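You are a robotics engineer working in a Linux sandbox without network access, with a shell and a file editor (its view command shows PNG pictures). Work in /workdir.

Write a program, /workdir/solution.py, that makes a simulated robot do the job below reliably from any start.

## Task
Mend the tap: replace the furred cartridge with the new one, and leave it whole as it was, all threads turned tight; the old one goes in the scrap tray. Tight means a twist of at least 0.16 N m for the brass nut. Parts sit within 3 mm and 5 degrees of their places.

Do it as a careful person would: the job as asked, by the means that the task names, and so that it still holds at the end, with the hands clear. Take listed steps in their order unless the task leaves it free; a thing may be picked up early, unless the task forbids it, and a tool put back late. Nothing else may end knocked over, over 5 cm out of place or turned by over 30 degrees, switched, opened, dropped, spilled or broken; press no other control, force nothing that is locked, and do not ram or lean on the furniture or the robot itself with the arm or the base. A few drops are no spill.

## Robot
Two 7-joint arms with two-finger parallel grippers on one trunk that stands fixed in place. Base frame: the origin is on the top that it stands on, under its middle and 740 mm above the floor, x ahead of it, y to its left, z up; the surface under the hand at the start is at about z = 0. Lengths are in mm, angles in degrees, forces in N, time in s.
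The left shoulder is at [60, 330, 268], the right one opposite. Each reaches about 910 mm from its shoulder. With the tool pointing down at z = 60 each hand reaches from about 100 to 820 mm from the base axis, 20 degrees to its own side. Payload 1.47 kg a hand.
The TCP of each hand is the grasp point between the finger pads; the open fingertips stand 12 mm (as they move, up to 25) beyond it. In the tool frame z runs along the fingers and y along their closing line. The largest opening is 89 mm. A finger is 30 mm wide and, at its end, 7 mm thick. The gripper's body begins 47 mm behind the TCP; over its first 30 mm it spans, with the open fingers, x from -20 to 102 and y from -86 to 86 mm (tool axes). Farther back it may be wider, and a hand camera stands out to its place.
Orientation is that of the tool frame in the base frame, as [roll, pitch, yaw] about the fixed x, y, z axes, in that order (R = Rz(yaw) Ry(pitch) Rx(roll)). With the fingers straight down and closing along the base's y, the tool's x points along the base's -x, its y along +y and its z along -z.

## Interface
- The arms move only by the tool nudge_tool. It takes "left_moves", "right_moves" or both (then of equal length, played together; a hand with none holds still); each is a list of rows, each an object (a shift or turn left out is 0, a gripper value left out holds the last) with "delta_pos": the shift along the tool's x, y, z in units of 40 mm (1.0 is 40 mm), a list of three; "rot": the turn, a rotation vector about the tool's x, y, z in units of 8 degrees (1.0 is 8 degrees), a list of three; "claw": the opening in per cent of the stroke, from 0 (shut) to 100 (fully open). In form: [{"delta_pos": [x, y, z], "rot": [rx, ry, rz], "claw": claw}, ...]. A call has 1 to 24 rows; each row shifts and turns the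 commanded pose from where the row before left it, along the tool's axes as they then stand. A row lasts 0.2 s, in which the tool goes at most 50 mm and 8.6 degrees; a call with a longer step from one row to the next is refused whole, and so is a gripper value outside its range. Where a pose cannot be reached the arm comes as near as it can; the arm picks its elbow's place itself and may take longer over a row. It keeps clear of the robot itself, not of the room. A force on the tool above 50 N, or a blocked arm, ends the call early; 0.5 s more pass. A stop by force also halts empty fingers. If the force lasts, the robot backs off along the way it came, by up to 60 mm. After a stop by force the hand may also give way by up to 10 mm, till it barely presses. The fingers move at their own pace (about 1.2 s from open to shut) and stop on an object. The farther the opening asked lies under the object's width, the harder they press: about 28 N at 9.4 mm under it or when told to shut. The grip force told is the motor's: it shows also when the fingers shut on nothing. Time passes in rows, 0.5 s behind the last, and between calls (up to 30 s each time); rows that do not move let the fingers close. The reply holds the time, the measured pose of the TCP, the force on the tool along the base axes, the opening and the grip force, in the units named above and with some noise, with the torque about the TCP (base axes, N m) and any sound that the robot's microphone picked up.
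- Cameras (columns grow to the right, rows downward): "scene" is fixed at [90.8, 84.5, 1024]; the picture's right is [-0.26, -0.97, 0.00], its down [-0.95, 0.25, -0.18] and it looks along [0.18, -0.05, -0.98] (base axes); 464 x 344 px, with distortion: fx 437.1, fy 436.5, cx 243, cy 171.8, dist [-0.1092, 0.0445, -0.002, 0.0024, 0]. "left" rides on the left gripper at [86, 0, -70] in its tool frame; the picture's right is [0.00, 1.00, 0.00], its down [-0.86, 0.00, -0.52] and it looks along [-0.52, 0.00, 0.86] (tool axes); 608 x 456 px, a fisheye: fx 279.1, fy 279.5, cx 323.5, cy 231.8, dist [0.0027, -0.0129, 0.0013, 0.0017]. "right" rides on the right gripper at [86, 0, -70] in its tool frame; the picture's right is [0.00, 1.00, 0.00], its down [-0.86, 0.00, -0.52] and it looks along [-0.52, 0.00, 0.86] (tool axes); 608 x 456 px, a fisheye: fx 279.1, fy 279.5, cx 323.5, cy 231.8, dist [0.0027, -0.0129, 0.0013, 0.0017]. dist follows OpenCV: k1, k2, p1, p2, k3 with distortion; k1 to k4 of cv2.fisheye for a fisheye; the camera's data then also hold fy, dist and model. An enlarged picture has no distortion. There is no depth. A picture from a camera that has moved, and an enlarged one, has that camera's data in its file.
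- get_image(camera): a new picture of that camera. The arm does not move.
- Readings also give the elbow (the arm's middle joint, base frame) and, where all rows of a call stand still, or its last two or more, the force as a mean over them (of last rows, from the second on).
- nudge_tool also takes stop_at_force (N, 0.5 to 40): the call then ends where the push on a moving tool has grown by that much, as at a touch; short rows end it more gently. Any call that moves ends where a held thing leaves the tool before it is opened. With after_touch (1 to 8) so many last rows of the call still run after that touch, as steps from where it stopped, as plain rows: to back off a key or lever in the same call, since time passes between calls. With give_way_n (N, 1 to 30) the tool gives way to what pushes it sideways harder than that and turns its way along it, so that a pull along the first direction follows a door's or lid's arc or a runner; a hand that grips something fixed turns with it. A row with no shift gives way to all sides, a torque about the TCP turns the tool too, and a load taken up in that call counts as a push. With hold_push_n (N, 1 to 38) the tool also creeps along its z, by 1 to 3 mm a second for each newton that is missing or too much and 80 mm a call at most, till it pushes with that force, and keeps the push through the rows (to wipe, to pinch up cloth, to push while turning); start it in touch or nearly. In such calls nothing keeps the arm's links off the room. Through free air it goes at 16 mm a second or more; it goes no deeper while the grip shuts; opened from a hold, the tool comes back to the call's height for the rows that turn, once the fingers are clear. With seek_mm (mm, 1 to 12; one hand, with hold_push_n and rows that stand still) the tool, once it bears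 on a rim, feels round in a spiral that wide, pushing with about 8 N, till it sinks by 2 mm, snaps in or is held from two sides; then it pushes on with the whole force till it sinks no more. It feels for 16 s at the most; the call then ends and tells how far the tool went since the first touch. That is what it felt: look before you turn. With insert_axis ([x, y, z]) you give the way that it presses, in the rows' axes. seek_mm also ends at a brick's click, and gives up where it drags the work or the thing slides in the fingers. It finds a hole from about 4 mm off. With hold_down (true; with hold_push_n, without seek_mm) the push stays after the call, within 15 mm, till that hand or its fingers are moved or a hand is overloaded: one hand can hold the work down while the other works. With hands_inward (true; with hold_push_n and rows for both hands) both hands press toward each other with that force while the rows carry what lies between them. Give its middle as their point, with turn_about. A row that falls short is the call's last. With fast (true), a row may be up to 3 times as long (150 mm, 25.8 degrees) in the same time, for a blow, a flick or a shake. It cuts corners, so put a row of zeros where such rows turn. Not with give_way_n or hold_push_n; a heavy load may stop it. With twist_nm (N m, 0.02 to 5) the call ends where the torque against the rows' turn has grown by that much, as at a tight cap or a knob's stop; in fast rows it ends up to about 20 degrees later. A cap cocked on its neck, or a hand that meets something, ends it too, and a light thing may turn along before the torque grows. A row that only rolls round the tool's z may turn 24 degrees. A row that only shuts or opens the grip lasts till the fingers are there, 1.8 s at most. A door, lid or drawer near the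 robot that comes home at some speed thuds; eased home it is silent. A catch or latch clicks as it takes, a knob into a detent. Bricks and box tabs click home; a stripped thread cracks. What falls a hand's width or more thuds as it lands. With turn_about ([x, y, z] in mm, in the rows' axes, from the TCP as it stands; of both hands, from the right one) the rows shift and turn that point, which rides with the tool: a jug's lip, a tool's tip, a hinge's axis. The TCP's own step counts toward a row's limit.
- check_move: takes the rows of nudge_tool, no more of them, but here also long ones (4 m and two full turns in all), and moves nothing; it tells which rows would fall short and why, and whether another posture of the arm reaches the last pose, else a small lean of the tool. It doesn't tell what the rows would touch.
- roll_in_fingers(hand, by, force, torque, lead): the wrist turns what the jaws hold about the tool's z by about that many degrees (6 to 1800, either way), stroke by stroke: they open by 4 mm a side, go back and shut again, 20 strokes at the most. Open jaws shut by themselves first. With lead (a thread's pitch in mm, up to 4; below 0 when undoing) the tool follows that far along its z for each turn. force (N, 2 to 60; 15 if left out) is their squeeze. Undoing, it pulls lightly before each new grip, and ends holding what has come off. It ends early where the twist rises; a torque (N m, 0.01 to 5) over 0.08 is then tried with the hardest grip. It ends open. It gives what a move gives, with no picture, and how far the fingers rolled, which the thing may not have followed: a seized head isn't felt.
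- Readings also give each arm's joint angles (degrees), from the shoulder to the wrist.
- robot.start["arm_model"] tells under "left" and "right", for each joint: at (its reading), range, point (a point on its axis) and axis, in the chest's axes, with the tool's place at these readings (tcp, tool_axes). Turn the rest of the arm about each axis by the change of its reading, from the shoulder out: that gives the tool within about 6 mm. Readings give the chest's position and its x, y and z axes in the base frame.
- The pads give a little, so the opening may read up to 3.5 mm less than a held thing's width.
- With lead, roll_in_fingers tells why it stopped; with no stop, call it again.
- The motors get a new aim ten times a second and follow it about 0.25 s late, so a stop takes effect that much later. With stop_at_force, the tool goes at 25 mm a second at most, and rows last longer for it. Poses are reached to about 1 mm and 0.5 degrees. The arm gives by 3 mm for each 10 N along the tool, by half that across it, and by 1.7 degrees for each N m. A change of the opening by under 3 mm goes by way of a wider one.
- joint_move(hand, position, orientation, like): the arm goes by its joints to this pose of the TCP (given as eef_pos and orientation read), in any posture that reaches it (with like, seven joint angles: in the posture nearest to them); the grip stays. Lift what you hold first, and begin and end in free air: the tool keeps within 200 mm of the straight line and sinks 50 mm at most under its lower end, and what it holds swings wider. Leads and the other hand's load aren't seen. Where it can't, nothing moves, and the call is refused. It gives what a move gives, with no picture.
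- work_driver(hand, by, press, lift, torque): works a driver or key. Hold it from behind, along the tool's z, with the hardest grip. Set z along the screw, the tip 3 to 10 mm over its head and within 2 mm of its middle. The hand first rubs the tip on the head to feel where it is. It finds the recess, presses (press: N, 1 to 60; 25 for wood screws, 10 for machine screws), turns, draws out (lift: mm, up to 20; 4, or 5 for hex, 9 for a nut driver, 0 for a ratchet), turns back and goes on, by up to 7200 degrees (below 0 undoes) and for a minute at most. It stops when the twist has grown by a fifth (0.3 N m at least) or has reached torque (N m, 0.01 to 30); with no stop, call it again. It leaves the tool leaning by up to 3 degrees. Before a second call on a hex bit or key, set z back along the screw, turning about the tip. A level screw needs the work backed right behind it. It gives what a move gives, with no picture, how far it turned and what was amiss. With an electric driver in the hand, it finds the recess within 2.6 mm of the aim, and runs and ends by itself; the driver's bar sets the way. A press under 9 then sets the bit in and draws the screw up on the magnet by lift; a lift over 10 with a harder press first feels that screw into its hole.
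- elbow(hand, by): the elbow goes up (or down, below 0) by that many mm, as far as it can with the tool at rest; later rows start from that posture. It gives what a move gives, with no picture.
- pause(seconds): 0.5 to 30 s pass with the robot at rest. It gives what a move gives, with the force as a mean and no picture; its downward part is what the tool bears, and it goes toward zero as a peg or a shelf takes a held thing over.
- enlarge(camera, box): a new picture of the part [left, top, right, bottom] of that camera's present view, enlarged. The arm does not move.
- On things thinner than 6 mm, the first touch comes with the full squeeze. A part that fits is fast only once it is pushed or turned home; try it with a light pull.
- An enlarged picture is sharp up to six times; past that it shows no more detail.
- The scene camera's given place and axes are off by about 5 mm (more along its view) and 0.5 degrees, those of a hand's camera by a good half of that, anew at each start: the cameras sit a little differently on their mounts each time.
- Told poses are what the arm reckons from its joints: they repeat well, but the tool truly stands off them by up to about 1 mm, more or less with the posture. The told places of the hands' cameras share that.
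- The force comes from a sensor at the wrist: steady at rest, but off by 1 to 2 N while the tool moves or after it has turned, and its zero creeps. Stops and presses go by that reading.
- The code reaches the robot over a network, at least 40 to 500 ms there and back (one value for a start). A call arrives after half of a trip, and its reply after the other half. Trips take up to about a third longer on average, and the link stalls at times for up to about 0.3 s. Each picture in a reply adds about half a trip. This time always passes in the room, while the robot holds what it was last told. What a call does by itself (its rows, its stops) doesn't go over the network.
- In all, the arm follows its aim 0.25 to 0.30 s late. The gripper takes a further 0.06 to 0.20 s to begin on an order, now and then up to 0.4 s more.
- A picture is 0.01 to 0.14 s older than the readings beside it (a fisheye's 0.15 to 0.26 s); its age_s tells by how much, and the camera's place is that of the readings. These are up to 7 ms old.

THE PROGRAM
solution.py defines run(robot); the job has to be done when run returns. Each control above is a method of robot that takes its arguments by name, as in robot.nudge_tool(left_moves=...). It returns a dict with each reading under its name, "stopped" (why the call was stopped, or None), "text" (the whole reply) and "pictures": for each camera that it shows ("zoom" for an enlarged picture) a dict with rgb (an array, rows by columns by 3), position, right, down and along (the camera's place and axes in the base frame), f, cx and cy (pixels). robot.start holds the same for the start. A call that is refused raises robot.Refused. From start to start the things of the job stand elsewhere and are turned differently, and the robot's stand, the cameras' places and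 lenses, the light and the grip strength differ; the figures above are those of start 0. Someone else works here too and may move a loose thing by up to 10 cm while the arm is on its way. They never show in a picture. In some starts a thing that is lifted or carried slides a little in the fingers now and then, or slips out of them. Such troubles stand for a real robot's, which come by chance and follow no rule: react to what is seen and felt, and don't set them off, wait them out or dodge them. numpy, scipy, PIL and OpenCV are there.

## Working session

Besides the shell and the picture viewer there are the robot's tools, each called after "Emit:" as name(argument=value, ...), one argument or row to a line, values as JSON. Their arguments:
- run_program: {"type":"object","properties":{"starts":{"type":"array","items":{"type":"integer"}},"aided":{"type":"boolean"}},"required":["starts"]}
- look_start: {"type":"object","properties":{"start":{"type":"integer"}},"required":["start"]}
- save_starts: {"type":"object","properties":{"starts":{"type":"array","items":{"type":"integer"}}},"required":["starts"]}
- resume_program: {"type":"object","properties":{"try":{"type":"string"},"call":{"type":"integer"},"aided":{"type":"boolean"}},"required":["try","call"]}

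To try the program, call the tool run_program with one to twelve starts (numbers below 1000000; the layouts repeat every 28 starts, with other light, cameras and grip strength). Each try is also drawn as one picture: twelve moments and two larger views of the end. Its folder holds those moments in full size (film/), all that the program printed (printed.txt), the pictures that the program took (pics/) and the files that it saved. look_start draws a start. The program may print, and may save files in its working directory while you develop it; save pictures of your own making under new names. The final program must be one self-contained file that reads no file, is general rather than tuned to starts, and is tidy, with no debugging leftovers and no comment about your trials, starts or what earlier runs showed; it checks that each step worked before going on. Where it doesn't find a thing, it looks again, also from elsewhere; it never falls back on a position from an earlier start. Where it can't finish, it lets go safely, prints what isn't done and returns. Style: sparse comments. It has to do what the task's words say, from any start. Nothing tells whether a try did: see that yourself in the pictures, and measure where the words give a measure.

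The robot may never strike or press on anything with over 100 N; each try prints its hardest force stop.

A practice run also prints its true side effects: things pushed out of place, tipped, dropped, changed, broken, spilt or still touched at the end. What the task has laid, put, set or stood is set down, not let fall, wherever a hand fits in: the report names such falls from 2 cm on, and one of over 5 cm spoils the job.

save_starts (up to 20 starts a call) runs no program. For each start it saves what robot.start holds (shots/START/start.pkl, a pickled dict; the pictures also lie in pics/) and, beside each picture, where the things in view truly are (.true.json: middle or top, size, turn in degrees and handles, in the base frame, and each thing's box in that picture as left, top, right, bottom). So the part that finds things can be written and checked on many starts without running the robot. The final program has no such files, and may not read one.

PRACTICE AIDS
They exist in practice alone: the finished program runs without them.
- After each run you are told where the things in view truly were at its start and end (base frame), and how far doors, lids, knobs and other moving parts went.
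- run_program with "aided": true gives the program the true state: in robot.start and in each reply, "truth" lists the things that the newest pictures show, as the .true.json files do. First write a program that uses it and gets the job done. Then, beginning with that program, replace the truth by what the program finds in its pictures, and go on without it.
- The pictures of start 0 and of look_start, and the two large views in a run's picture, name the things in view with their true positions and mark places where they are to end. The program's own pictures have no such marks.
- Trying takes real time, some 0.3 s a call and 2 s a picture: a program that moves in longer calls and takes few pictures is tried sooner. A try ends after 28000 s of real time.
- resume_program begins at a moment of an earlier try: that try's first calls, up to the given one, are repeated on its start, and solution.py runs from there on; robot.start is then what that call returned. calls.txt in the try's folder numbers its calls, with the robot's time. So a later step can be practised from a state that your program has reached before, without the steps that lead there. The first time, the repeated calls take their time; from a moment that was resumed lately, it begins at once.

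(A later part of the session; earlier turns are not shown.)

```bash
cd /workdir && cat src/c_hand.py
```

```text
class Failed(Exception):
    """A step cannot be finished."""


class Retry(Exception):
    """The part is not where it should be; it has to be found and taken again."""


class Hand:
    """Moves in base coordinates, tracking the commanded pose to which the rows are relative."""

    def __init__(self, robot, side):
        self.robot, self.side = robot, side
        self.loaded = self.snapped = False
        self.mount_error = np.zeros(6)
        self.read(robot.start)
        self.aim, self.trust = self.pose, 1
        self.lens = View(robot.start['pictures'][side], self.mount_error)
        self.mount = self.pose.inverse() @ self.lens.told

    def read(self, reply):
        def value(key):
            return np.array(reply[f'{self.side}_{key}'], float)

        self.pose = Pose(value('eef_pos'), Rotation.from_euler('xyz', value('orientation'), degrees=True).as_matrix())
        self.force, self.moment = value('contact_force'), value('moment')
        self.width, self.joints = float(value('width')), value('joint angles')
        self.wrist = self.joints[6]
        self.snapped |= 'snap' in reply['text']

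    def play(self, rows, **options):
        """Returns whether the rows were stopped early."""
        for i in range(0, len(rows), 24):
            reply = self.robot.nudge_tool(**{f'{self.side}_moves': rows[i:i + 24]}, **options)
            self.read(reply)
            stopped = bool(reply['stopped']) or 'out of reach' in reply['text']
            if stopped:
                self.aim, self.trust = self.pose, 0
                break
        if self.loaded and (self.width < 4 or 'left the' in str(reply['stopped'])):
            self.loaded = False
            raise Retry('it slipped out of the fingers')
        return stopped

    def spin(self, start, goal):
        """The turn from start to goal, the way round that suits the wrist's range."""
        spin = turn_of(start.rot.T @ goal.rot)
        if abs(spin[2]) > 60 and abs(self.wrist + spin[2]) > 180:
            spin *= 1 - 360 / np.linalg.norm(spin)
        return spin

    def leg(self, goal, step, eased):
        """Rows for the straight way to goal, which becomes the commanded pose."""
        shift, spin = goal.pos - self.aim.pos, self.spin(self.aim, goal)
        count = max(np.linalg.norm(shift) / step, np.linalg.norm(spin) / 8, 1e-6)
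        tail = [.4, .15, .04] if eased and count > .3 else []
        body = max(count - sum(tail), 0)
        parts = np.array([body / np.ceil(body) for _ in range(int(np.ceil(body)))] + tail)
        rows, rot = [], self.aim.rot
        for part in parts / parts.sum():
            rows.append({'delta_pos': (rot.T @ shift * part / 40).tolist(), 'rot': (spin * part / 8).tolist()})
            rot = rot @ turn(spin * part)
        self.aim = goal
        return rows

    def move(self, goal, via=(), step=40, opening=None, settle=0, free=True, **options):
        """Returns whether it was stopped; free says that the move ends touching nothing."""
        legs = [self.leg(pose, step, False) for pose in via] + [self.leg(goal, step, step > 6)]
        if opening is not None:
            legs[1 if via else 0][0]['claw'] = min(100, opening / .89)
        stopped = self.play(sum(legs, []) + [{'delta_pos': [0, 0, 0]}] * settle, **options)
        if free and not stopped:
            self.trust = min(self.trust + 1, 4)
            self.aim = Pose(goal.pos + (self.pose.pos - goal.pos) / self.trust,
                            goal.rot @ turn(turn_of(goal.rot.T @ self.pose.rot) / self.trust))
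        return stopped

    def swing(self, goal, posture):
        """Go by the joints, into the posture nearest to the given one."""
        angles = Rotation.from_matrix(goal.rot).as_euler('xyz', degrees=True)
        self.read(self.robot.joint_move(hand=self.side, position=goal.pos.tolist(), orientation=angles.tolist(),
                                        like=[float(angle) for angle in posture]))
        self.aim, self.trust = self.pose, 1

    def rise(self, height, **options):
        return self.move(self.aim.shifted(UP * height), **options)

    def roll(self, angle, rise=0., step=22, **options):
        """Turn about the tool's axis; above 0 is clockwise from above."""
        count = max(1, int(np.ceil(abs(angle) / step)))
        self.aim = self.aim @ Pose(-UP * rise, turn(UP * angle))
        return self.play([{'rot': [0, 0, angle / count / 8], 'delta_pos': [0, 0, -rise / count / 40]}] * count, **options)

    def reaches(self, poses):
        rows = [{'delta_pos': (a.rot.T @ (b.pos - a.pos) / 40).tolist(), 'rot': (turn_of(a.rot.T @ b.rot) / 8).tolist()}
                for a, b in zip([self.aim, *poses], poses)]
        rows[0]['rot'] = (self.spin(self.aim, poses[0]) / 8).tolist()
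        return 'fall short' not in self.robot.check_move(**{f'{self.side}_moves': rows})['text']

    def open(self, opening):
        self.loaded = False
        self.play([{'claw': min(100, opening / .89)}])

    def shut(self, width):
        self.play([{'claw': 0}])
        if not width - 4 < self.width < width + 2.5:
            raise Retry('the fingers did not close on it')
        self.loaded = True

    def picture(self):
        return View(self.robot.get_image(camera=self.side)['pictures'][self.side], self.mount_error)

    def zoom(self, point, radius):
        local = (self.pose @ self.mount).inverse()(point)
        size = np.array(self.lens.rgb.shape[1::-1])
        half = np.clip(self.lens.focal[0] * np.arctan(radius / np.linalg.norm(local)), 40, 190)
        middle = np.clip(self.lens.project(self.lens.told(local)), half, size - half)
        box = [int(v) for v in (*(middle - half), *(middle + half))]
        return View(self.robot.enlarge(camera=self.side, box=box)['pictures']['zoom'], self.mount_error)
```

```bash
cd /workdir && cat src/d_bench.py && sed -n 1,330p src/e_job.py
```

```text
@dataclass(frozen=True, eq=False)
class Block:
    """An obstacle: a rounded rectangle that reaches up to top."""
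    pose: Pose
    half: tuple
    radius: float
    top: float

    def distance(self, points):
        x, y = (np.abs(points @ axis - self.pose.pos @ axis) - half for axis, half in zip(self.pose.rot.T, self.half))
        return np.sqrt(np.maximum(x, 0) ** 2 + np.maximum(y, 0) ** 2) + np.minimum(np.maximum(x, y), 0) - self.radius


def hull(opening):
    """Points on the outside of the hand and wrist, in the tool frame."""
    half = opening / 2
    points = [(x, s * y, overhang(opening)) for x in range(-15, 16, 6) for y in (half, half + 5, half + 10) for s in (-1, 1)]
    points += [(x, s * y, z) for x in (-20, 20) for y, z in ((half + 40, -15), (86, -47)) for s in (-1, 1)]
    points += [(x, y, -47) for x in (-25, 20, 65, 105) for y in (-45, 0, 45)]
    points += [55 * toward(a) - UP * z for z in (120, 190, 260) for a in range(0, 360, 60)]
    return np.array(points, float)


class Bench:
    """A map of the table, seen from above: its colours and where it is bare."""
    CELL = 4.
    CORNER = np.array([0., -600, 0])
    SIZE = (190, 280)
    CLIPPED = np.log(250)

    def __init__(self, views):
        i, j = np.indices(self.SIZE)
        self.cells = self.CORNER + self.CELL * np.stack([i, j, 0 * i], -1)
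        colours = np.array([view.colours(self.cells) for view in views])
        warmth = colours[..., 0] - colours[..., 1]
        self.board, self.wood = (np.median(colours[np.abs(warmth - np.nanpercentile(warmth, share)) < .15, :2], 0)
                                 for share in (4, 70))
        self.wood[0] = np.median(colours[(np.abs(colours[..., 1] - self.wood[1]) < .08) & (colours[..., 3] < self.CLIPPED), 0])
        self.level = np.full(self.SIZE, np.nan)
        for view in views:
            level = self.bare(view)
            self.level = np.where(np.isfinite(level), level, self.level)

    def index(self, points):
        cell = np.rint((points - self.CORNER) / self.CELL).astype(int)
        return tuple(np.clip(cell[..., k], 0, self.SIZE[k] - 1) for k in range(2))

    def tones(self, view, points):
        """Warmth (board 0, wood 1), yellowness (red below 0) and log brightness against the bench."""
        colours = view.colours(points)
        # Brightly lit wood overflows the red channel and would pass for yellow.
        glare = (colours[..., 3] > self.CLIPPED) & (np.abs(colours[..., 1] - self.wood[1] - .04) < .17)
        colours[glare, 0] = self.wood[0]
        span, chroma = self.wood - self.board, colours[..., :2] - self.board
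        warmth = chroma @ span / (span @ span)
        plain = colours[..., 2][(np.abs(warmth - 1) < .25) | (np.abs(warmth) < .15)]
        return warmth, chroma @ unit(span[::-1] * [1, -1]), colours[..., 2] - (np.median(plain) if plain.size else 0)

    def bare(self, view):
        """Height of the bare table or board in each cell, NaN where the view shows something else."""
        warmth, yellow, _ = self.tones(view, self.cells + UP * BOARD_TOP / 2)
        plain = np.abs(yellow) < .12
        return np.select([plain & (np.abs(warmth - 1.02) < .34), plain & (np.abs(warmth) < .16)], [0, BOARD_TOP], np.nan)

    def tinted(self, view, tint, height):
        warmth, yellow, light = self.tones(view, self.cells + UP * height)
        return {'red': yellow < -.25,
                'yellow': (yellow > .12) & (warmth > .8),
                'blue': np.clip(-5 * np.nan_to_num(warmth) - .4, 0, 1),
                'chrome': (np.abs(warmth - .42) < .2) & (light > -.5),
                'brown': (warmth > .65) & (light < -.4)}[tint]

    def distance(self, point):
        return np.linalg.norm((self.cells - point) * FLAT, axis=-1)

    def spots(self, view, tint, height, allowed=True, odds=1.):
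        """Places where the tint is densest, the likeliest first."""
        density = ndimage.gaussian_filter(1. * self.tinted(view, tint, height) * allowed, 12 / self.CELL)
        peaks = (density == ndimage.maximum_filter(density, 11)) & (density > .02)
        return self.cells[peaks][np.argsort(-(density * odds)[peaks])]

    def tray(self, view):
        """Pose of the yellow patch that has the tray's size, long side along x."""
        patches = ndimage.binary_fill_holes(ndimage.binary_closing(self.tinted(view, 'yellow', 30), iterations=2))
        labels, count = ndimage.label(ndimage.binary_opening(patches, iterations=2))
        for label in range(1, count + 1):
            (x, y), sides, angle = cv2.minAreaRect(self.cells[labels == label][:, :2].astype(np.float32))
            if np.abs(np.sort(sides) - [84, 128]).max() < 18:
                return upright([x, y, self.support([x, y, 0], 50)], angle if sides[0] > sides[1] else angle + 90)
        return None

    def support(self, point, radius):
        """Height of what a thing of that radius would stand on at point."""
        near = self.level[self.distance(point) < radius + 30]
        return BOARD_TOP if (near == BOARD_TOP).sum() > (near == 0).sum() else 0.

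    def flat_room(self):
        """Distance from each cell to the edge of the table, the board or a thing."""
        return self.CELL * sum(ndimage.distance_transform_edt(ndimage.median_filter(self.level == z, 3)) for z in (0, BOARD_TOP))

    def mark_unknown(self, blocks):
        """Whatever is neither bare nor one of the known blocks counts as tall."""
        known = np.isfinite(self.level) | np.any([block.distance(self.cells) < 30 for block in blocks], 0)
        self.unknown_room = self.CELL * ndimage.distance_transform_edt(~ndimage.binary_opening(~known, iterations=2))

    def room(self, points, blocks):
        """Least sideways gap between each set of points and anything that stands as high."""
        gaps = np.where(points[..., 2] < 280, self.unknown_room[self.index(points)] + .15 * points[..., 2] - 15, 99)
        for block in blocks:
            low = (points[..., 2] < block.top + 8)
            gaps[low] = np.minimum(gaps[low], block.distance(points[low]))
        return gaps.min(-1)


GOOD = .45  # share of a shape's edges that a picture has to show
LOW, HIGH = 112., 220.  # heights that clear the loose things, and the tap
YAWS = range(-90, 166, 15)
LOOKOUTS = ((330, 60), (330, -220), (260, -80), (400, -80), (330, 230), (400, -380))
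PARKING = np.array([340., -200, 0])  # parts are set down in free places round here
SHOULDER = np.array([60., -330, 0])
ASIDE = Pose(np.array([260., 560, 400]), down(180))
HANDOVER = Pose(np.array([370., -40, 370]), down(-90))
HANDOVER_POSTURE = (3, -22, -14, 150, 80, 95, 51)  # of the left arm, with room to roll its wrist


class Job:
    def __init__(self, robot):
        self.hand, self.spare = Hand(robot, 'right'), Hand(robot, 'left')
        self.on_tap = [OLD, NUT, SHROUD, LEVER, CAP]
        self.where = {}
        self.strays, self.bumps = [], []
        self.sight_errors = [0.]
        self.bench = self.tap = self.tray = None
        self.part = self.held = None
        self.tap_lost = False

    # Getting about

    def blocks(self, but=None):
        tap = [Block(self.tap, (75, 70), 2, PLATE_TOP), Block(self.tap @ upright(90 * X), (70, 0), 15, 140)]
        stand = [Block(upright(10 * X), (15, 0), 45, 400), *(Block(upright([60, y, 0]), (0, 0), 68, 400) for y in (-330, 330))]
        return [*tap, *stand, *self.tray_walls(), *self.strays, *self.part_blocks(but)]

    def tray_walls(self):
        return [Block(self.tray @ upright(side * middle), half, 4, self.tray.pos[2] + 30)
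                for middle, half in ((40 * Y, (62, 0)), (62 * X, (0, 40))) for side in (-1, 1)]

    def part_blocks(self, but):
        blocks = [Block(self.tap, (0, 0), 28, 205)]
        for part, pose in self.where.items():
            if part is but:
                continue
            middle, radius = pose(part.middle), part.shape.radius
            if pose.quarters == 1:
                blocks.append(Block(upright(middle, heading(pose.rot[:, 2])), (part.middle[2], radius), 0, part.top(pose)))
            else:
                blocks.append(Block(upright(middle, pose.yaw), (part.middle[0], 0), radius, part.top(pose)))
        return blocks

    def over_tap(self, pose):
        return np.linalg.norm((pose.pos - self.tap.pos) * FLAT) < 15

    def above(self, tool, floor=None):
        """The pose, raised until the hand and its load clear the floor height, or else what stands near."""
        load = [self.held(self.part.corners)] if self.part else []
        points = tool(np.vstack([hull(24), hull(70), *load]))
        lowest = points[:, 2].min()
        if floor is None:
            floor = LOW if self.bench.room(points + UP * (LOW - lowest), self.blocks(but=self.part)) > 20 else HIGH
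        return tool.shifted(UP * max(floor - lowest, 0))

    def go(self, tool, opening=None):
        """Up, across and down to the pose, no higher than the things on the way ask for."""
        hand, start = self.hand, self.hand.aim
        shift, spin = (tool.pos - start.pos) * FLAT, hand.spin(start, tool)
        shares = np.linspace(0, 1, int(max(np.linalg.norm(shift) / 34, np.linalg.norm(spin) / 8)) + 2)
        path = [Pose(start.pos * FLAT + share * shift, start.rot @ turn(share * spin)) for share in shares]
        floors = ndimage.maximum_filter1d([self.above(pose).pos[2] for pose in path], 3)
        slope = np.interp(shares, (0, 1), np.maximum(floors[[0, -1]], (start.pos[2], tool.pos[2])))
        *via, end = (pose.at(height) for pose, height in zip(path, np.maximum(floors, slope)))
        level = end.pos[2] < tool.pos[2] + 3
        stopped = hand.move(tool if level else end, via, opening=opening, settle=2 * level)
        if not level and not stopped:
            stopped = hand.move(tool, step=5, settle=2, stop_at_force=12)
        if stopped or np.linalg.norm(hand.pose.pos - tool.pos) > 12:
            raise Retry('the hand did not get there')

    def easiest(self, tools, costs, part):
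        """Index of the reachable tool pose that best trades room round the hand against cost."""
        hulls = np.array([tool(hull(part.span(self.where[part], tool) + 16)) for tool in tools])
        room = self.bench.room(hulls, self.blocks(but=part))
        bumped = np.array([sum(tool.near(bump, 5, 20) for bump in self.bumps) for tool in tools])
        for i in np.argsort(costs + 60 * bumped + 10 * np.maximum(5 - room, 0) - np.minimum(room, 25))[:40]:
            if self.hand.reaches([self.above(tools[i]), tools[i]]):
                return i
        raise Failed(f'the {part.name} is out of reach')

    def free_places(self, cloud, part):
        """Bare, level places with room round the points of cloud, the handiest first."""
        bench = self.bench
        places = (bench.cells + UP * bench.level[..., None])[::3, ::3][bench.flat_room()[::3, ::3] > part.extent + 10]
        reach = np.linalg.norm((places - SHOULDER) * FLAT, axis=1)
        places = places[(reach > 235) & (reach < 620) & (places[:, 0] > 140) & (places[:, 0] < 570)]
        blocks, options = self.blocks(but=part), []
        for yaw in (self.tap.yaw, *YAWS[::2]):
            room = bench.room(places[:, None] + upright(0 * X, yaw)(cloud), blocks)
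            cost = np.linalg.norm(places - PARKING, axis=1) + abs(wrap(yaw - self.tap.yaw)) - 12 * np.minimum(room, 32)
            options += [(c, place, yaw) for c, place, r in zip(cost, places, room) if r > 8]
        options = sorted(options, key=lambda option: option[0])[:400]
        return [upright(place, yaw) for _, place, yaw in options[::len(options) // 41 + 1]]

    # Looking

    def lookouts(self, near=None):
        """Wide views of the bench, first of the given point."""
        first = [] if near is None else [near[:2] + [55, 0]]
        for x, y in (*first, *LOOKOUTS):
            arm = np.array([np.clip(x, 240, 420), max(y, -400), 0]) - SHOULDER
            tool = Pose(SHOULDER + arm * min(1, 550 / np.linalg.norm(arm)) + UP * 400, down(165) @ turn(20 * Y))
            self.hand.move(tool, [self.above(self.hand.aim, HIGH)], opening=None if self.part else 89, settle=1)
            yield self.hand.picture()

    def survey(self):
        self.spare.move(ASIDE)
        views = []
        for view in self.lookouts():
            views.append(view)
            if len(views) < 2:
                continue
            self.bench = Bench(views)
            self.tray = self.bench.tray(view) or self.bench.tray(views[0])
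            if self.tray:
                break
        else:
            raise Failed('the scrap tray was not found')
        self.find_tap(views[0])
        self.calibrate()
        self.bench.mark_unknown(self.blocks())
        self.search(NEW, self.tray.pos)
        self.bench.mark_unknown(self.blocks())

    def find_tap(self, first):
        """By its red cap."""
        spots = [spot for spot in self.bench.spots(first, 'red', 203) if spot[0] > 140]
        for view in self.lookouts(spots[0] if spots else None):
            for spot in [spot for spot in self.bench.spots(view, 'red', 203) if spot[0] > 140][:3]:
                close = self.hand.zoom(spot + UP * 170, 120)
                fit = close.fit(HEAD, upright(spot), (7, 7, 3, 0, 0, 0))
                if fit.match > .35:
                    turns = [upright(fit.pose.pos, yaw) for yaw in range(0, 360, 4)]
                    self.place_tap(close.best_fit([PLATE, *stack_of([SHROUD, LEVER, CAP])], turns, (1, 1, 1, 0, 0, 2)).pose)
                    return
        raise Failed('the tap was not found')

    def calibrate(self):
        """Find how the camera sits on its mount, by viewing the tap from several sides and heights."""
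        sights = []
        for yaw, height in ((160, 400), (160, 265), (40, 265), (-80, 265), (40, 400), (self.tap.yaw, 265)):
            self.hand.move(Pose(self.tap.pos + UP * height, down(yaw)), settle=2)
            view = self.hand.zoom(self.tap(UP * 185), 48)
            fit = view.fit(HEAD, self.tap, (5, 5, 4, 0, 0, 0))
            if fit.match > .4:
                sights.append((view, view.camera.inverse()(fit.pose(UP * 195))))
        if len(sights) < 4:
            raise Failed('the tap cannot be seen well enough')

        def misfit(values):
            out = [values[:3] / 3, values[3:6] / .3, [(values[8] - 195) / .7]]
            for view, seen in sights:
                view.remount(values[:6])
                miss = view.camera.inverse()(values[6:]) - seen
                along = miss @ unit(seen)
                out += [(miss - along * unit(seen)) / .15, [along / .8]]
            return np.concatenate(out)

        values = least_squares(misfit, np.r_[np.zeros(6), self.tap(UP * 195)], loss='soft_l1').x
        self.hand.mount_error = values[:6]
        self.place_tap(Pose(values[6:], self.tap.rot))

    def place_tap(self, pose):
        self.tap = upright(pose.pos * FLAT, pose.yaw)
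        self.where.update({part: self.tap.shifted(UP * part.seat) for part in self.on_tap})

    def sight_tap(self):
        """Update the tap's pose from close by; returns the view."""
        stack = [NECK, *stack_of(self.on_tap)]
        view = self.hand.zoom(self.tap(UP * (stack[-1][1] + stack[-1][0].height - 15)), 55)
        fit = view.fit(stack, self.tap, (2.5, 2.5, .4, 0, 0, 0))
        if fit.match < .27:
            self.tap_lost = True
            raise Retry('the tap is not where it was')
        plate = view.refine([PLATE], fit.pose, (1, 1, 2, 0, 0, 2), reach=3)
        self.place_tap(Pose(fit.pose.pos, plate.pose.rot if plate.match > .15 else self.tap.rot))
        return view

    def find_tap_again(self):
        stack = [PLATE, NECK, *stack_of(self.on_tap)]
        turns = [upright(self.tap.pos, self.tap.yaw + yaw) for yaw in range(-40, 41, 5)]
        for _ in self.lookouts(self.tap.pos):
            fit = self.hand.zoom(self.tap(UP * 100), 200).best_fit(stack, turns, (55, 55, 0, 0, 0, 3))
            if fit.match > .3:
                self.place_tap(fit.pose)
                self.tap_lost = False
                return
        raise Failed('the tap is no longer seen')

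    def guesses(self, part, spot):
        """For each way in which the part may rest at that spot, its possible poses."""
        on_plate = np.abs(self.tap.inverse()(spot)[:2]).max() < 75
        floor = spot * FLAT + UP * (PLATE_TOP if on_plate else 5)
        for quarters in {LEVER: (0, 2), OLD: (0, 1), NEW: (0, 1)}.get(part, (0, 1, 2)):
            rest = part.rest(quarters)
            yaws = range(0, 360, 8) if quarters == 1 or part is LEVER else [self.tap.yaw]
            yield [upright(floor, yaw) @ rest.shifted(-rest(part.core) * FLAT) for yaw in yaws]

    def search(self, part, near, misses=()):
        """Look for the part all over the bench, by its colour first and then by its edges."""
        bench = self.bench
        allowed = np.all([block.distance(bench.cells) > 0 for block in self.part_blocks(part)], 0)
        odds = np.where(bench.unknown_room > 0, 1, .2) / (1 + (bench.distance(near) / 150) ** 2)
        height = min(part.shape.height, 25) + 4
        fits, sure = [], .5 if part is LEVER else .65
        for count, view in enumerate(self.lookouts(near)):
            self.tray = bench.tray(view) or self.tray
            for spot in bench.spots(view, part.tint, height, allowed, odds)[:4]:
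                close = self.hand.zoom(spot + UP * height, part.extent + 40)
                fit = best(close.best_fit(part.stack, poses, (14, 14, 5, 3, 3, 5)) for poses in self.guesses(part, spot))
                core = fit.pose(part.core)
                doubt = sum(np.linalg.norm(core - miss(part.core)) < 12 for miss in misses)
                doubt += any(wall.distance(core) < part.shape.radius / 3 for wall in self.tray_walls()) / 2
                fits.append(Fit(fit.pose, fit.match * .6 ** doubt))
                odds[bench.distance(spot) < 35] *= .3
                if fits[-1].match > sure:
                    break
            if fits and best(fits).match > max(sure - .03 - .04 * count, GOOD):
                self.where[part] = best(fits).pose
                return
            odds[ndimage.binary_erosion(np.isfinite(bench.bare(view)), iterations=4)] *= .2
        raise Failed(f'the {part.name} was not found')

    def look_at(self, part, pose):
        """The part's pose if it is near the given one, either way up; else None."""
        view = self.hand.zoom(pose(part.middle), part.extent + 16)
        guesses = [pose, pose.at(part.entry - 4) if self.over_tap(pose) else part.flipped(pose)]
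        fit = best(view.measure(part, guess, (5, 5, 3, 1.5, 1.5, 4)) for guess in guesses)
        return fit.pose if fit.match > GOOD else None

    def look_in_hand(self):
        """Measure how the part sits in the fingers; returns whether it was made out."""
        part, hand = self.part, self.hand
        view = hand.zoom((hand.pose @ self.held)(part.middle), part.extent + 16)
        tool = view.told @ hand.mount.inverse()
        fits = []
        for pitch in (0, 8, -8, 16, -16, 25, -25, 35, -35):
            fits.append(view.measure(part, tool @ pitched(pitch) @ self.held, (5, .8, 6, .5, 4, 2), tool.rot))
            if fits[-1].match > .55:
                break
        if best(fits).match < .4:
            return False
        held = tool.inverse() @ best(fits).pose
        # Where nothing slid, the shift along x is the steady error between a view from above and one in the hand.
        if np.abs(held.pos - self.held.pos).max() < 2:
            self.sight_errors.append(held.pos[0] - self.held.pos[0])
        self.held = held.shifted(-X * np.median(self.sight_errors))
        return True

    def is_bare(self, place, radius):
        """Look whether the place is still free; what lies there becomes an obstacle."""
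        covered = ndimage.binary_opening(np.isnan(self.bench.bare(self.hand.picture())), iterations=2)
        taken = covered & (self.bench.distance(place) < radius)
        if taken.any():
            self.strays.append(Block(upright(self.bench.cells[taken].mean(0)), (0, 0), 45, 95))
        return not taken.any()

    def sight_tray(self):
        """Update the tray's pose; returns how far it has moved."""
        old, tray = self.tray, self.bench.tray(self.hand.picture())
        if not tray:
            tray = next(filter(None, map(self.bench.tray, self.lookouts(old.pos))), None)
        if not tray:
            raise Failed('the scrap tray is no longer seen')
        self.tray = tray
        return np.linalg.norm(tray.pos - old.pos)

    def in_tray(self, part):
        x, y, z = self.tray.inverse()(self.where[part](part.core))
        return abs(x) < 52 and abs(y) < 30 and z < 36

    # Taking and setting down

    def grips(self, part, pose):
        """Tool poses that grip the part, and how awkward each one is."""
        if pose.quarters == 1:
            along, radius = heading(pose.rot[:, 2]), part.shape.radius
            tcp = pose(part.core) + UP * (overhang(part.width) - min(radius - 2.5, 14))
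            grips = [(Pose(tcp, down(along + yaw)), yaw / 20) for yaw in (0, 180)]
            if part.shape is not CARTRIDGE:
                by_ends = pose(part.middle) + UP * (overhang(part.shape.height) + radius - 20)
                grips += [(Pose(by_ends, down(along + yaw)), 35) for yaw in (90, -90)]
        else:
            foot = part.flipped(pose) if pose.quarters else pose
            yaws = (pose.yaw, pose.yaw + 180)[pose.quarters // 2:] if part is LEVER else (foot.yaw, self.tap.yaw, *YAWS)
            grips = [(upright(foot.pos, yaw) @ part.grip, abs(wrap(yaw - yaws[0])) / 20) for yaw in yaws]
        ways = [(upright(0 * X), 0), (upright(8 * X), 18), (upright(-8 * X), 22), (pitched(-20).shifted(-5 * UP), 26)]
        return ([tool @ way for way, _ in ways for tool, _ in grips],
                np.array([cost + extra for _, extra in ways for _, cost in grips]))

    def hover(self, part):
        """Bring the open hand over the part; returns the pose from which to grip it."""
        misses = []
        for _ in range(6):
            if self.tap_lost:
                self.find_tap_again()
            pose = self.where[part]
            tools, costs = self.grips(part, pose)
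            choice = 0 if self.over_tap(pose) else self.easiest(tools, costs, part)
            self.go(tools[choice].at(max(part.top(pose) + 48, LOW + 26)), part.span(pose, tools[choice]) + 16)
            seen = self.look_at(part, pose)
            if seen:
                self.where[part] = seen
                if seen.near(pose, 20, 20):
                    return self.grips(part, seen)[0][choice]
            elif part in self.on_tap:
                self.tap_lost = True
            else:
                misses.append(pose)
                self.search(part, pose.pos, misses)
        raise Failed(f'the {part.name} cannot be made out')

    def grasp(self, part, tool):
        hand = self.hand
        hand.move(tool.at(hand.aim.pos[2]), step=20)
        if hand.move(tool, step=5, settle=1, stop_at_force=8):
            self.bumps.append(tool)
            raise Retry('the fingers met something')
        hand.shut(part.span(self.where[part], tool))
        self.part, self.held = part, hand.pose.inverse() @ part.levelled(self.where[part], tool.yaw)

    def draw_off(self):
        """Pull the held part gently off the tap, if it is on it; returns False if it is stuck."""
        hand, part = self.hand, self.part
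        pose = hand.aim @ self.held
        if not self.over_tap(pose) or pose.pos[2] > part.entry + 4:
            return True
```

```bash
cd /workdir && sed -n 331,640p src/e_job.py; cat src/z_dev.py src/z_drop.py
```

```text
        pull = {'step': 2, 'stop_at_force': 20} if part is CAP else {'step': 3, 'stop_at_force': 14}
        return not hand.rise(part.entry + 6 - pose.pos[2], free=False, **pull)

    def take(self, part, tool):
        self.grasp(part, tool)
        if part is NUT and self.over_tap(self.where[part]):
            self.unscrew()
        if part in self.on_tap:
            self.on_tap.remove(part)
        if not self.draw_off():
            self.release()
            raise Retry('it sticks')

    def release(self):
        hand = self.hand
        self.where[self.part] = hand.pose @ self.held
        hand.open(hand.width + 16)
        self.part = self.held = None

    def set_down(self, place):
        """Lower the held part to that pose under it until it rests, and let go."""
        hand = self.hand
        seen = self.look_in_hand()
        tool = place @ self.held.inverse()
        if not hand.move(tool.shifted(UP * (12 if seen else 35)), step=5, stop_at_force=8):
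            if not hand.move(tool.shifted(-UP * 14), step=1.6, stop_at_force=3, free=False):
                raise Retry('it found no rest')
        if hand.pose.pos[2] > tool.pos[2] + 15 and seen:
            self.strays.append(Block(place, (0, 0), 45, 95))
            raise Retry('something lies under it')
        self.release()

    def park(self, part, then=()):
        """Set the part down in the open, where the hand can also go through the poses of then."""
        hand = self.hand
        rest = part.rest((hand.pose @ self.held).quarters)
        cloud = [pose(hull(part.opening)) for pose in (rest @ self.held.inverse(), *then)]
        cloud += [[part.extent * r * toward(a) for a in range(0, 360, 30) for r in (.4, .9)]]
        for _ in range(5):
            for place in self.free_places(np.vstack(cloud), part):
                tool, path = place @ rest @ self.held.inverse(), [place @ pose for pose in then]
                if all(hand.reaches([self.above(poses[0]), *poses]) for poses in ([tool], path) if poses):
                    break
            else:
                break
            beside = [tool @ upright(side * (part.extent + 55) * Y) for side in (-1, 1)]
            self.go(self.above(min(beside, key=lambda pose: np.linalg.norm(pose.pos[:2] - [300, -100]))))
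            if self.is_bare(place.pos, part.extent + 6):
                self.go(self.above(tool))
                self.set_down(place @ rest)
                return place
        raise Failed(f'there is no room for the {part.name}')

    def tip_up(self, part):
        """Set the held part down and stand it upright, by quarter turns of a leaning hand."""
        hand, turns = self.hand, []
        up, back = upright(40 * UP), upright(-60 * UP)
        for quarters in range(self.where[part].quarters, 0, -1):
            before, after = part.rest(quarters), part.rest(quarters - 1)
            first, second = (rest(part.core)[2] + 11 for rest in (before, after))
            pick = Pose(np.array([max(second, 25) - after(part.middle)[2], 0, max(first, 30.5)]), down(0) @ turn(-20 * Y))
            turns.append((before, after, pick, after @ before.inverse() @ pick))
        place = self.park(part, [pose for *_, pick, stand in turns for pose in (pick, up @ stand, stand, stand @ back)])
        for before, after, pick, stand in turns:
            self.go((place @ pick).at(LOW + 30), part.opening)
            seen = self.look_at(part, self.where[part])
            found = seen and part.levelled(seen, place.yaw) @ before.inverse()
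            if not found or found.lean > 5 or abs(wrap(found.yaw - place.yaw)) > 30:
                raise Retry('it has not stayed as it was put')
            place = found.at(place.pos[2])
            self.where[part] = place @ before
            self.grasp(part, place @ pick)
            hand.move(place @ up @ stand, [place @ up @ pick])
            self.set_down(place @ after)
            hand.move(hand.aim @ back, step=15)
        self.go(self.above(Pose(hand.aim.pos, down(place.yaw))))

    def turn_over(self, part):
        """Pass the lever to the other hand, which rolls it over by its handle, and take it back."""
        hand, spare = self.hand, self.spare
        self.go(HANDOVER)
        self.look_in_hand()
        lever = hand.pose @ self.held
        handle = lever @ Pose(np.array([74, 0, 8.5]), turn(-90 * Y))
        back, posture = upright(-70 * UP), spare.joints
        try:
            spare.swing(handle @ back, HANDOVER_POSTURE)
            if spare.move(handle, step=5, opening=50, settle=1, stop_at_force=8):
                raise Retry('the other hand did not get there')
            spare.shut(18)
            lever = spare.pose.inverse() @ lever
            self.release()
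            hand.rise(50, settle=1)
            spare.roll(180, step=12)
            self.where[part] = self.look_at(part, spare.pose @ lever) or spare.pose @ lever
            self.grasp(part, upright(self.where[part].pos, hand.aim.yaw) @ part.grip)
        finally:
            spare.open(50)
            spare.move(spare.aim @ back, step=15)
            spare.swing(ASIDE, posture)
        self.park(part)

    def scrap(self, part):
        for _ in range(4):
            floors = [self.tray @ upright(UP * TRAY_FLOOR, yaw) for yaw in (90, 270, 60, 120, 240, 300)]
            tools = [floor @ self.held.inverse() for floor in floors]
            costs = np.array([abs(wrap(tool.yaw - self.tap.yaw)) / 20 for tool in tools])
            choice = self.easiest(tools, costs, part)
            self.go(self.above(tools[choice], HIGH))
            if self.sight_tray() < 12:
                self.hand.move(self.above(tools[choice]))
                self.set_down(upright(self.tray.pos + UP * TRAY_FLOOR, floors[choice].yaw))
                self.hand.rise(85, settle=2)
                seen = self.look_at(part, self.where[part])
                self.where[part] = seen or self.where[part]
                self.hand.move(self.above(self.hand.aim, HIGH), settle=1)
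                self.sight_tray()
                if not seen or not self.in_tray(part):
                    raise Retry('it is not seen in the tray')
                return
        raise Failed('the tray does not stay in place')

    # Work on the tap

    def regrip_nut(self, axis, height, wrist):
        """Open, turn the wrist back to that angle and grip the nut again, centred on its axis."""
        hand = self.hand
        hand.open(62)
        hand.move(upright(axis * FLAT + UP * height, hand.aim.yaw) @ NUT.grip, step=2)
        hand.roll(wrist - hand.wrist)
        hand.shut(NUT.width)
        self.held = NUT.grip.inverse()

    def unscrew(self):
        hand, nut = self.hand, self.where[NUT].pos
        height = nut[2]
        for _ in range(11):
            if height > 130.7:
                start = hand.aim
                if not hand.rise(4, step=1, stop_at_force=4, free=False):
                    return
                hand.move(start, step=2, free=False)
            self.regrip_nut(nut, height, 110)
            if not hand.roll(-240, rise=1, **({'step': 10, 'twist_nm': .2} if height > 130 else {})):
                height = min(height + 1, 132.5)
                continue
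            # A nut that has caught on the first thread comes free only after it has been turned in a little.
            self.regrip_nut(nut, height, -60)
            hand.roll(160, rise=-.7, step=10, twist_nm=.14)
        raise Failed('the nut does not come off')

    def tighten(self):
        hand = self.hand
        height = (hand.pose @ self.held).pos[2]
        for stroke in range(12):
            self.regrip_nut(self.tap.pos, height, -130)
            if stroke == 0:
                hand.rise(-1.2, step=1, free=False)
            wrist = hand.wrist
            if hand.roll(230, rise=-1, step=10, twist_nm=.14) and self.draw_tight():
                return
            height = max(height - (hand.wrist - wrist) / 240, NUT.seat)
        raise Retry('the nut does not draw tight')

    def draw_tight(self):
        """Turn on in small steps, reading the twist against that of the open hand."""
        hand = self.hand
        hand.open(62)
        zero = hand.moment[2]
        hand.shut(NUT.width)
        for _ in range(14):
            hand.roll(3, step=1.5)
            if hand.moment[2] - zero > .25:
                return True
        return False

    def lower(self, part, tool):
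        """Slide the held part onto the tap; returns whether it got down to its seat."""
        hand = self.hand
        hand.move(tool.at(hand.aim.pos[2]), step=10)
        if hand.move(tool.shifted(UP * (part.entry - part.seat + 4)), step=5, settle=1, stop_at_force=8):
            return False
        for _ in range(4):
            hand.move(tool.shifted(-UP * 8), step=1 if part is CAP else 1.5, stop_at_force=12, free=False)
            if hand.pose.pos[2] - tool.pos[2] < (7 if part is NUT else 3.5):
                return True
            # It bears on a chamfer, whose sideways push points to the middle.
            caught, force = hand.pose, hand.force
            hand.rise(-3, step=1, settle=2, free=False)
            tool = caught.at(tool.pos[2]).shifted(1.2 * unit((hand.force - force) * FLAT))
            hand.move(tool.at(caught.pos[2] + 2), step=1.5, free=False)
        return False

    def press_cap(self):
        """Push the cap home with the shut fingertips."""
        hand = self.hand
        touch = CAP.seat + CAP.shape.height + overhang(0)
        hand.move(hand.aim.at(touch + 14), step=10)
        hand.open(0)
        hand.move(hand.aim.at(touch - 8), step=1, stop_at_force=20, free=False)
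        hand.move(hand.aim.at(touch + 8), step=3)

    def mount(self, part):
        hand = self.hand
        hand.snapped = False
        for _ in range(3):
            self.go(self.above(self.tap @ self.held.inverse() @ upright([-25, -48 * (part is LEVER), 0]), HIGH))
            if not self.look_in_hand() or self.held.lean < 170 or self.held.pos[2] < part.grip.pos[2] - 2:
                raise Retry('it has shifted in the fingers')
            view = self.sight_tap()
            axis = self.tap
            if part in (LEVER, CAP):
                axis = view.refine([STEM], axis, (.5, .5, 0, 0, 0, 0), reach=.8).pose
            if self.lower(part, axis.shifted(UP * part.seat) @ self.held.inverse()):
                break
            if not self.draw_off():
                raise Retry('it sticks')
        else:
            raise Retry('it does not go on')
        if part is NUT:
            self.tighten()
        self.release()
        if part is CAP and not hand.snapped:
            self.press_cap()
        hand.move(hand.aim.at(252), step=20, opening=part.opening, settle=2)
        seat = self.tap.shifted(UP * part.seat)
        seen = self.look_at(part, seat)
        if not seen:
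            raise Retry('it is not seen on the tap')
        self.where[part] = seen
        if seen.pos[2] - part.seat > 1.5 or seen.lean > 4.5 or (part is CAP and not hand.snapped):
            raise Retry('it is not home')
        self.on_tap.append(part)

    def align_lever(self):
        """Returns whether the lever already points along the spout."""
        tool = self.hover(LEVER)
        error = wrap(self.where[LEVER].yaw - self.tap.yaw)
        if abs(error) >= 2:
            self.grasp(LEVER, tool)
            self.hand.roll(error, step=3)
            self.release()
        return abs(error) < 2

    # The job

    def let_go(self):
        """Set down whatever is still held, lift the open hand clear, and find what has slipped."""
        hand, part = self.hand, self.part
        if hand.loaded and self.draw_off():
            self.park(part)
        lost = self.part and hand.pose @ self.held
        self.part = self.held = None
        hand.open(max(hand.width + 8, part.opening if part else 0))
        hand.move(self.above(hand.aim, HIGH), step=20)
        if lost and self.over_tap(lost):
            self.where[part] = upright(self.tap.pos + UP * part.seat, lost.yaw)
        elif lost:
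            self.search(part, lost.pos)

    def transfer(self, part, deliver):
        """Take the part and deliver it, or first set it upright; returns whether it was delivered."""
        tool = self.hover(part)
        if part is OLD and self.in_tray(part):
            return True
        self.take(part, tool)
        if self.where[part].quarters:
            (self.turn_over if part is LEVER else self.tip_up)(part)
            return False
        deliver(part)
        return True

    def persist(self, name, attempt):
        troubled = False
        for _ in range(12):
            try:
                if troubled:
                    self.let_go()
                troubled = False
                if attempt():
                    return
            except Retry as trouble:
                print(f'{name}: {trouble}; trying again')
                troubled = True
        raise Failed('too many tries came to nothing')

    def steps(self):
        yield 'stand the new cartridge up', lambda: not self.where[NEW].quarters or self.transfer(NEW, self.park)
        for part in (CAP, LEVER, SHROUD, NUT):
            yield f'take off the {part.name}', partial(self.transfer, part, self.park)
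        yield 'put the furred cartridge in the tray', partial(self.transfer, OLD, self.scrap)
        for part in (NEW, NUT, SHROUD, LEVER, CAP):
            yield f'fit the {part.name}', partial(self.transfer, part, self.mount)
        yield 'point the lever along the spout', self.align_lever


def run(robot):
    job = Job(robot)
    steps = list(job.steps())
    try:
        job.survey()
        while steps:
            job.persist(*steps[0])
            steps.pop(0)
    except (Failed, Retry, robot.Refused) as trouble:
        print(f'Stopped: {trouble}. Not done: ' + ', '.join(name for name, _ in steps))
        with suppress(Failed, Retry, robot.Refused):
            job.let_go()
    job.hand.rise(90)


# ---- development logging ----
import os, time, traceback
np.set_printoptions(precision=2, suppress=True, linewidth=200)
_print = print
def print(*a, **k):
    t = ' '.join(map(str, a))
    if 'trying again' in t or t.startswith('Stopped') or '!!' in t or 'BARE False' in t: DEV['notes'].append('%d %s' % (DEV['n'], t.strip()[:130]))
    LOG.write(t + '\n'); LOG.flush()
LOG = open('log.txt', 'w')
DEV = dict(notes=[], truth={}, clock=0, n=0, depth=0, last={})
NAMES = {'cap': 'lever cap', 'lever': 'tap lever', 'shroud': 'chrome shroud', 'nut': 'brass nut'}
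def _true(part):
    t = DEV['truth'].get(NAMES.get(part.name, part.name))
    return 'true %s yaw %s tilt %s @%.0f' % (t['centre'], t['yaw'], t['tilt'], t['at']) if t else ''
class Spy:
    def __init__(s, r): s.r, s.start, s.Refused = r, r.start, r.Refused
    def __getattr__(s, name):
        def call(**k):
            r = getattr(s.r, name)(**k); DEV['n'] += 1; DEV['clock'] = r.get('clock', DEV['clock'])
            for t in r.get('truth') or []:
                if 'centre' in t:
                    o = DEV['truth'].get(t['name'])
                    if o and np.linalg.norm(np.subtract(o['centre'], t['centre'])) > 6 and t['name'] != DEV.get('held'): print('      !! moved', t['name'], o['centre'], t['centre'], t['tilt'])
                    DEV['truth'][t['name']] = dict(t, at=DEV['clock'])
            if name == 'check_move' and 'short' in r['text']: print('      check:', r['text'][:140])
            return r
        return call
def _wrap(cls, name, after=None, before=None):
    f = getattr(cls, name)
    def g(self, *a, **k):
        if before: before(self, *a, **k)
        r = f(self, *a, **k)
        if after: after(self, r, *a, **k)
        return r
    setattr(cls, name, g)
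_read = Hand.read
def _rd(s, r):
    _read(s, r)
    if not hasattr(s, 'aim'): return
    extra = [l[:230] for l in r['text'].split('\n') if not l.startswith(('left_', 'right_', 'chest', 'clock', 'right joints', 'left joints'))]
    print('%3d %6.1f %s' % (DEV['n'], r['clock'], s.side[0]), s.pose.pos, 'e', s.pose.pos - s.aim.pos, 'yaw %.1f lean %.1f' % (s.pose.yaw, 180 - s.pose.lean), 'F', s.force, 'M', s.moment, 'w', s.width, 'J7 %d' % s.wrist, ' | '.join(extra).replace('the force on the tool changed by as much as was asked; the commanded pose now lies on', 'FORCE')[:260])
Hand.read = _rd
def _fit(v, r, stack, *a, **k):
    if DEV['depth']: return
    print('      fit n=%d pos %s lean %.1f yaw %.1f match %.2f' % (DEV['n'], r.pose.pos, r.pose.lean, r.pose.yaw, r.match))
    key = DEV['n']; im, best = DEV['last'].get(key, (None, -1))
    if r.match <= best: return
    DEV['last'] = {key: (None, r.match)}
    im = v.rgb[..., ::-1].copy(); _, px, n = v.outline(stack, r.pose); g, w = v.nearest_edges(px, n, 2)
    for p, gg, ww in zip(px, g, w): cv2.circle(im, tuple(int(c) for c in np.rint(p * 8)), 12, (0, 255, 0) if ww > .5 and abs(gg) < 1.2 else (255, 0, 255), -1, cv2.LINE_AA, 3)
    cv2.putText(im, '%d %s %.2f' % (key, DEV.get('step', ''), r.match), (3, 24), 0, .8, (0, 255, 255), 2)
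    cv2.imwrite('fit_%03d.jpg' % key, im)
_wrap(View, 'fit', _fit)
def _in(*a, **k): DEV['depth'] += 1
def _out(v, r, stack, *a, **k): DEV['depth'] -= 1; _fit(v, r, stack)
_wrap(View, 'best_fit', _out, _in)
_wrap(View, 'measure', lambda v, r, part, *a, **k: _out(v, r, part.stack), _in)
for _n in 'survey calibrate take park scrap mount tip_up turn_over align_lever find_tap_again search unscrew tighten let_go'.split():
    def _b(s, *a, _n=_n, **k):
        DEV['step'] = _n + ' ' + (a[0].name if a and isinstance(a[0], Part) else ''); print('##', DEV['step'], 'cpu %.0f' % time.process_time())
    _wrap(Job, _n, before=_b)
_wrap(Job, 'calibrate', lambda s, r: print('   CAL', s.hand.mount_error, s.tap.pos, s.tap.yaw, _true(CAP)))
_wrap(Job, 'look_at', lambda s, r, part, pose: print('   SEEN', part.name, r and r(part.middle), r and 'yaw %.1f lean %.1f' % (r.yaw, r.lean), _true(part)))
_wrap(Job, 'look_in_hand', lambda s, r: print('   HELD', s.part.name, r, s.held.pos, turn_of(s.held.rot @ down(0)), _true(s.part)))
_wrap(Job, 'sight_tap', lambda s, r: print('   TAP', s.tap.pos, '%.1f' % s.tap.yaw))
_wrap(Job, 'sight_tray', lambda s, r: print('   TRAY', s.tray.pos, '%.1f' % s.tray.yaw, r))
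_wrap(Job, 'is_bare', lambda s, r, *a: print('   BARE', r, a))
_wrap(Job, 'lower', lambda s, r, part, tool: print('   LOWER', part.name, r, s.hand.pose.pos - tool.pos))
_wrap(Job, 'grasp', lambda s, r, part, tool: DEV.update(held=NAMES.get(part.name, part.name)))
_wrap(Job, 'release', lambda s, r: DEV.update(held=None))
_run = run
def run(robot):
    try: _run(Spy(robot))
    except Exception: print(traceback.format_exc()); DEV['notes'].append('CRASH ' + traceback.format_exc()[-400:])
    _print('\n'.join(DEV['notes'][-14:])); _print('END', DEV['n'], DEV['clock'])
# dev: let go of the carried part at random moments, to exercise the recovery
import random
_play = Hand.play
RNG = random.Random(os.getpid() ^ time.time_ns())
DEV.update(drops=0, rate=1 / 130, max_drops=3)
def _pl(s, rows, **o):
    moving = [i for i, r in enumerate(rows) if np.linalg.norm(r.get('delta_pos', [0, 0, 0])) > .1]
    if s.loaded and s.side == 'right' and DEV['drops'] < DEV['max_drops']:
        for i in moving:
            if i >= 2 and RNG.random() < DEV['rate']:
                DEV['drops'] += 1; w = s.width
                if _play(s, rows[:i], **o): return True
                s.loaded = False
                _play(s, [dict(rows[i], claw=(w + 5) / .89)] + [{k: v for k, v in r.items() if k != 'claw'} for r in rows[i + 1:i + 2]])
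                print('!! drop', DEV['step'], s.pose.pos)
                _play(s, [{'delta_pos': [0, 0, 0]}] * 2); _play(s, [{'claw': 0}])
                s.aim, s.trust = s.pose, 0
                raise Retry('it slipped out of the fingers')
    return _play(s, rows, **o)
Hand.play = _pl
```

```bash
cd /workdir && cat show.sh; cat runs/028_start87/printed.txt | tail -30; grep -n "##\|!!\|trying\|Stopped" runs/028_start87/log.txt | cut -c1-170 | tail -50
```

```text
# show.sh RUN from to
cut -c1-${W:-230} runs/$1/log.txt | awk '/^      fit/ && $NF<0.33 && !/lean 0.0/ {next} {print}' | sed 's/stopped in row \([0-9]*\) (right hand): FORCE.*/FSTOP \1/; s/  */ /g' | awk -v a=$2 -v b=$3 '/^ ?[0-9]+ [0-9.]+ [rl] /{n=$1} n>=a && n<=b && NF {print}'
33 !! drop park cap [ 394.4 -159.4  146.6]
35 take off the cap: it slipped out of the fingers; trying again
124 !! drop park nut [342.5  63.6 236.4]
126 take off the nut: it slipped out of the fingers; trying again
155 !! drop park nut [ 497.1 -295.3  144.2]
157 take off the nut: it slipped out of the fingers; trying again
180 take off the nut: it has not stayed as it was put; trying again
296 Stopped: the nut was not found. Not done: take off the nut, put the furred cartridge in the tray, fit the new cartridge, fit the n
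END 299 531.8
1:## survey  cpu 0
8:## calibrate  cpu 3
23:## search new cartridge cpu 5
31:## take cap cpu 6
36:## park cap cpu 6
39:!! drop park cap [ 394.4 -159.4  146.6]
42:take off the cap: it slipped out of the fingers; trying again
43:## let_go  cpu 7
46:## search cap cpu 7
55:## take cap cpu 8
59:## park cap cpu 8
73:## take lever cpu 10
78:## park lever cpu 10
92:## take shroud cpu 11
97:## park shroud cpu 11
111:## take nut cpu 12
115:## unscrew  cpu 12
147:## park nut cpu 12
150:!! drop park nut [342.5  63.6 236.4]
153:take off the nut: it slipped out of the fingers; trying again
154:## let_go  cpu 13
157:## search nut cpu 13
190:## take nut cpu 19
194:## tip_up nut cpu 19
195:## park nut cpu 19
201:!! drop park nut [ 497.1 -295.3  144.2]
204:take off the nut: it slipped out of the fingers; trying again
205:## let_go  cpu 21
208:## search nut cpu 21
218:## take nut cpu 23
222:## tip_up nut cpu 23
223:## park nut cpu 23
236:take off the nut: it has not stayed as it was put; trying again
237:## let_go  cpu 26
245:## search nut cpu 27
271:## search nut cpu 32
297:## search nut cpu 37
326:## search nut cpu 42
380:## search nut cpu 53
469:Stopped: the nut was not found. Not done: take off the nut, put the furred cartridge in the tray, fit the new cartridge, fit the nut, fit the shroud, fit the lever, f
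470:## let_go  cpu 71
```

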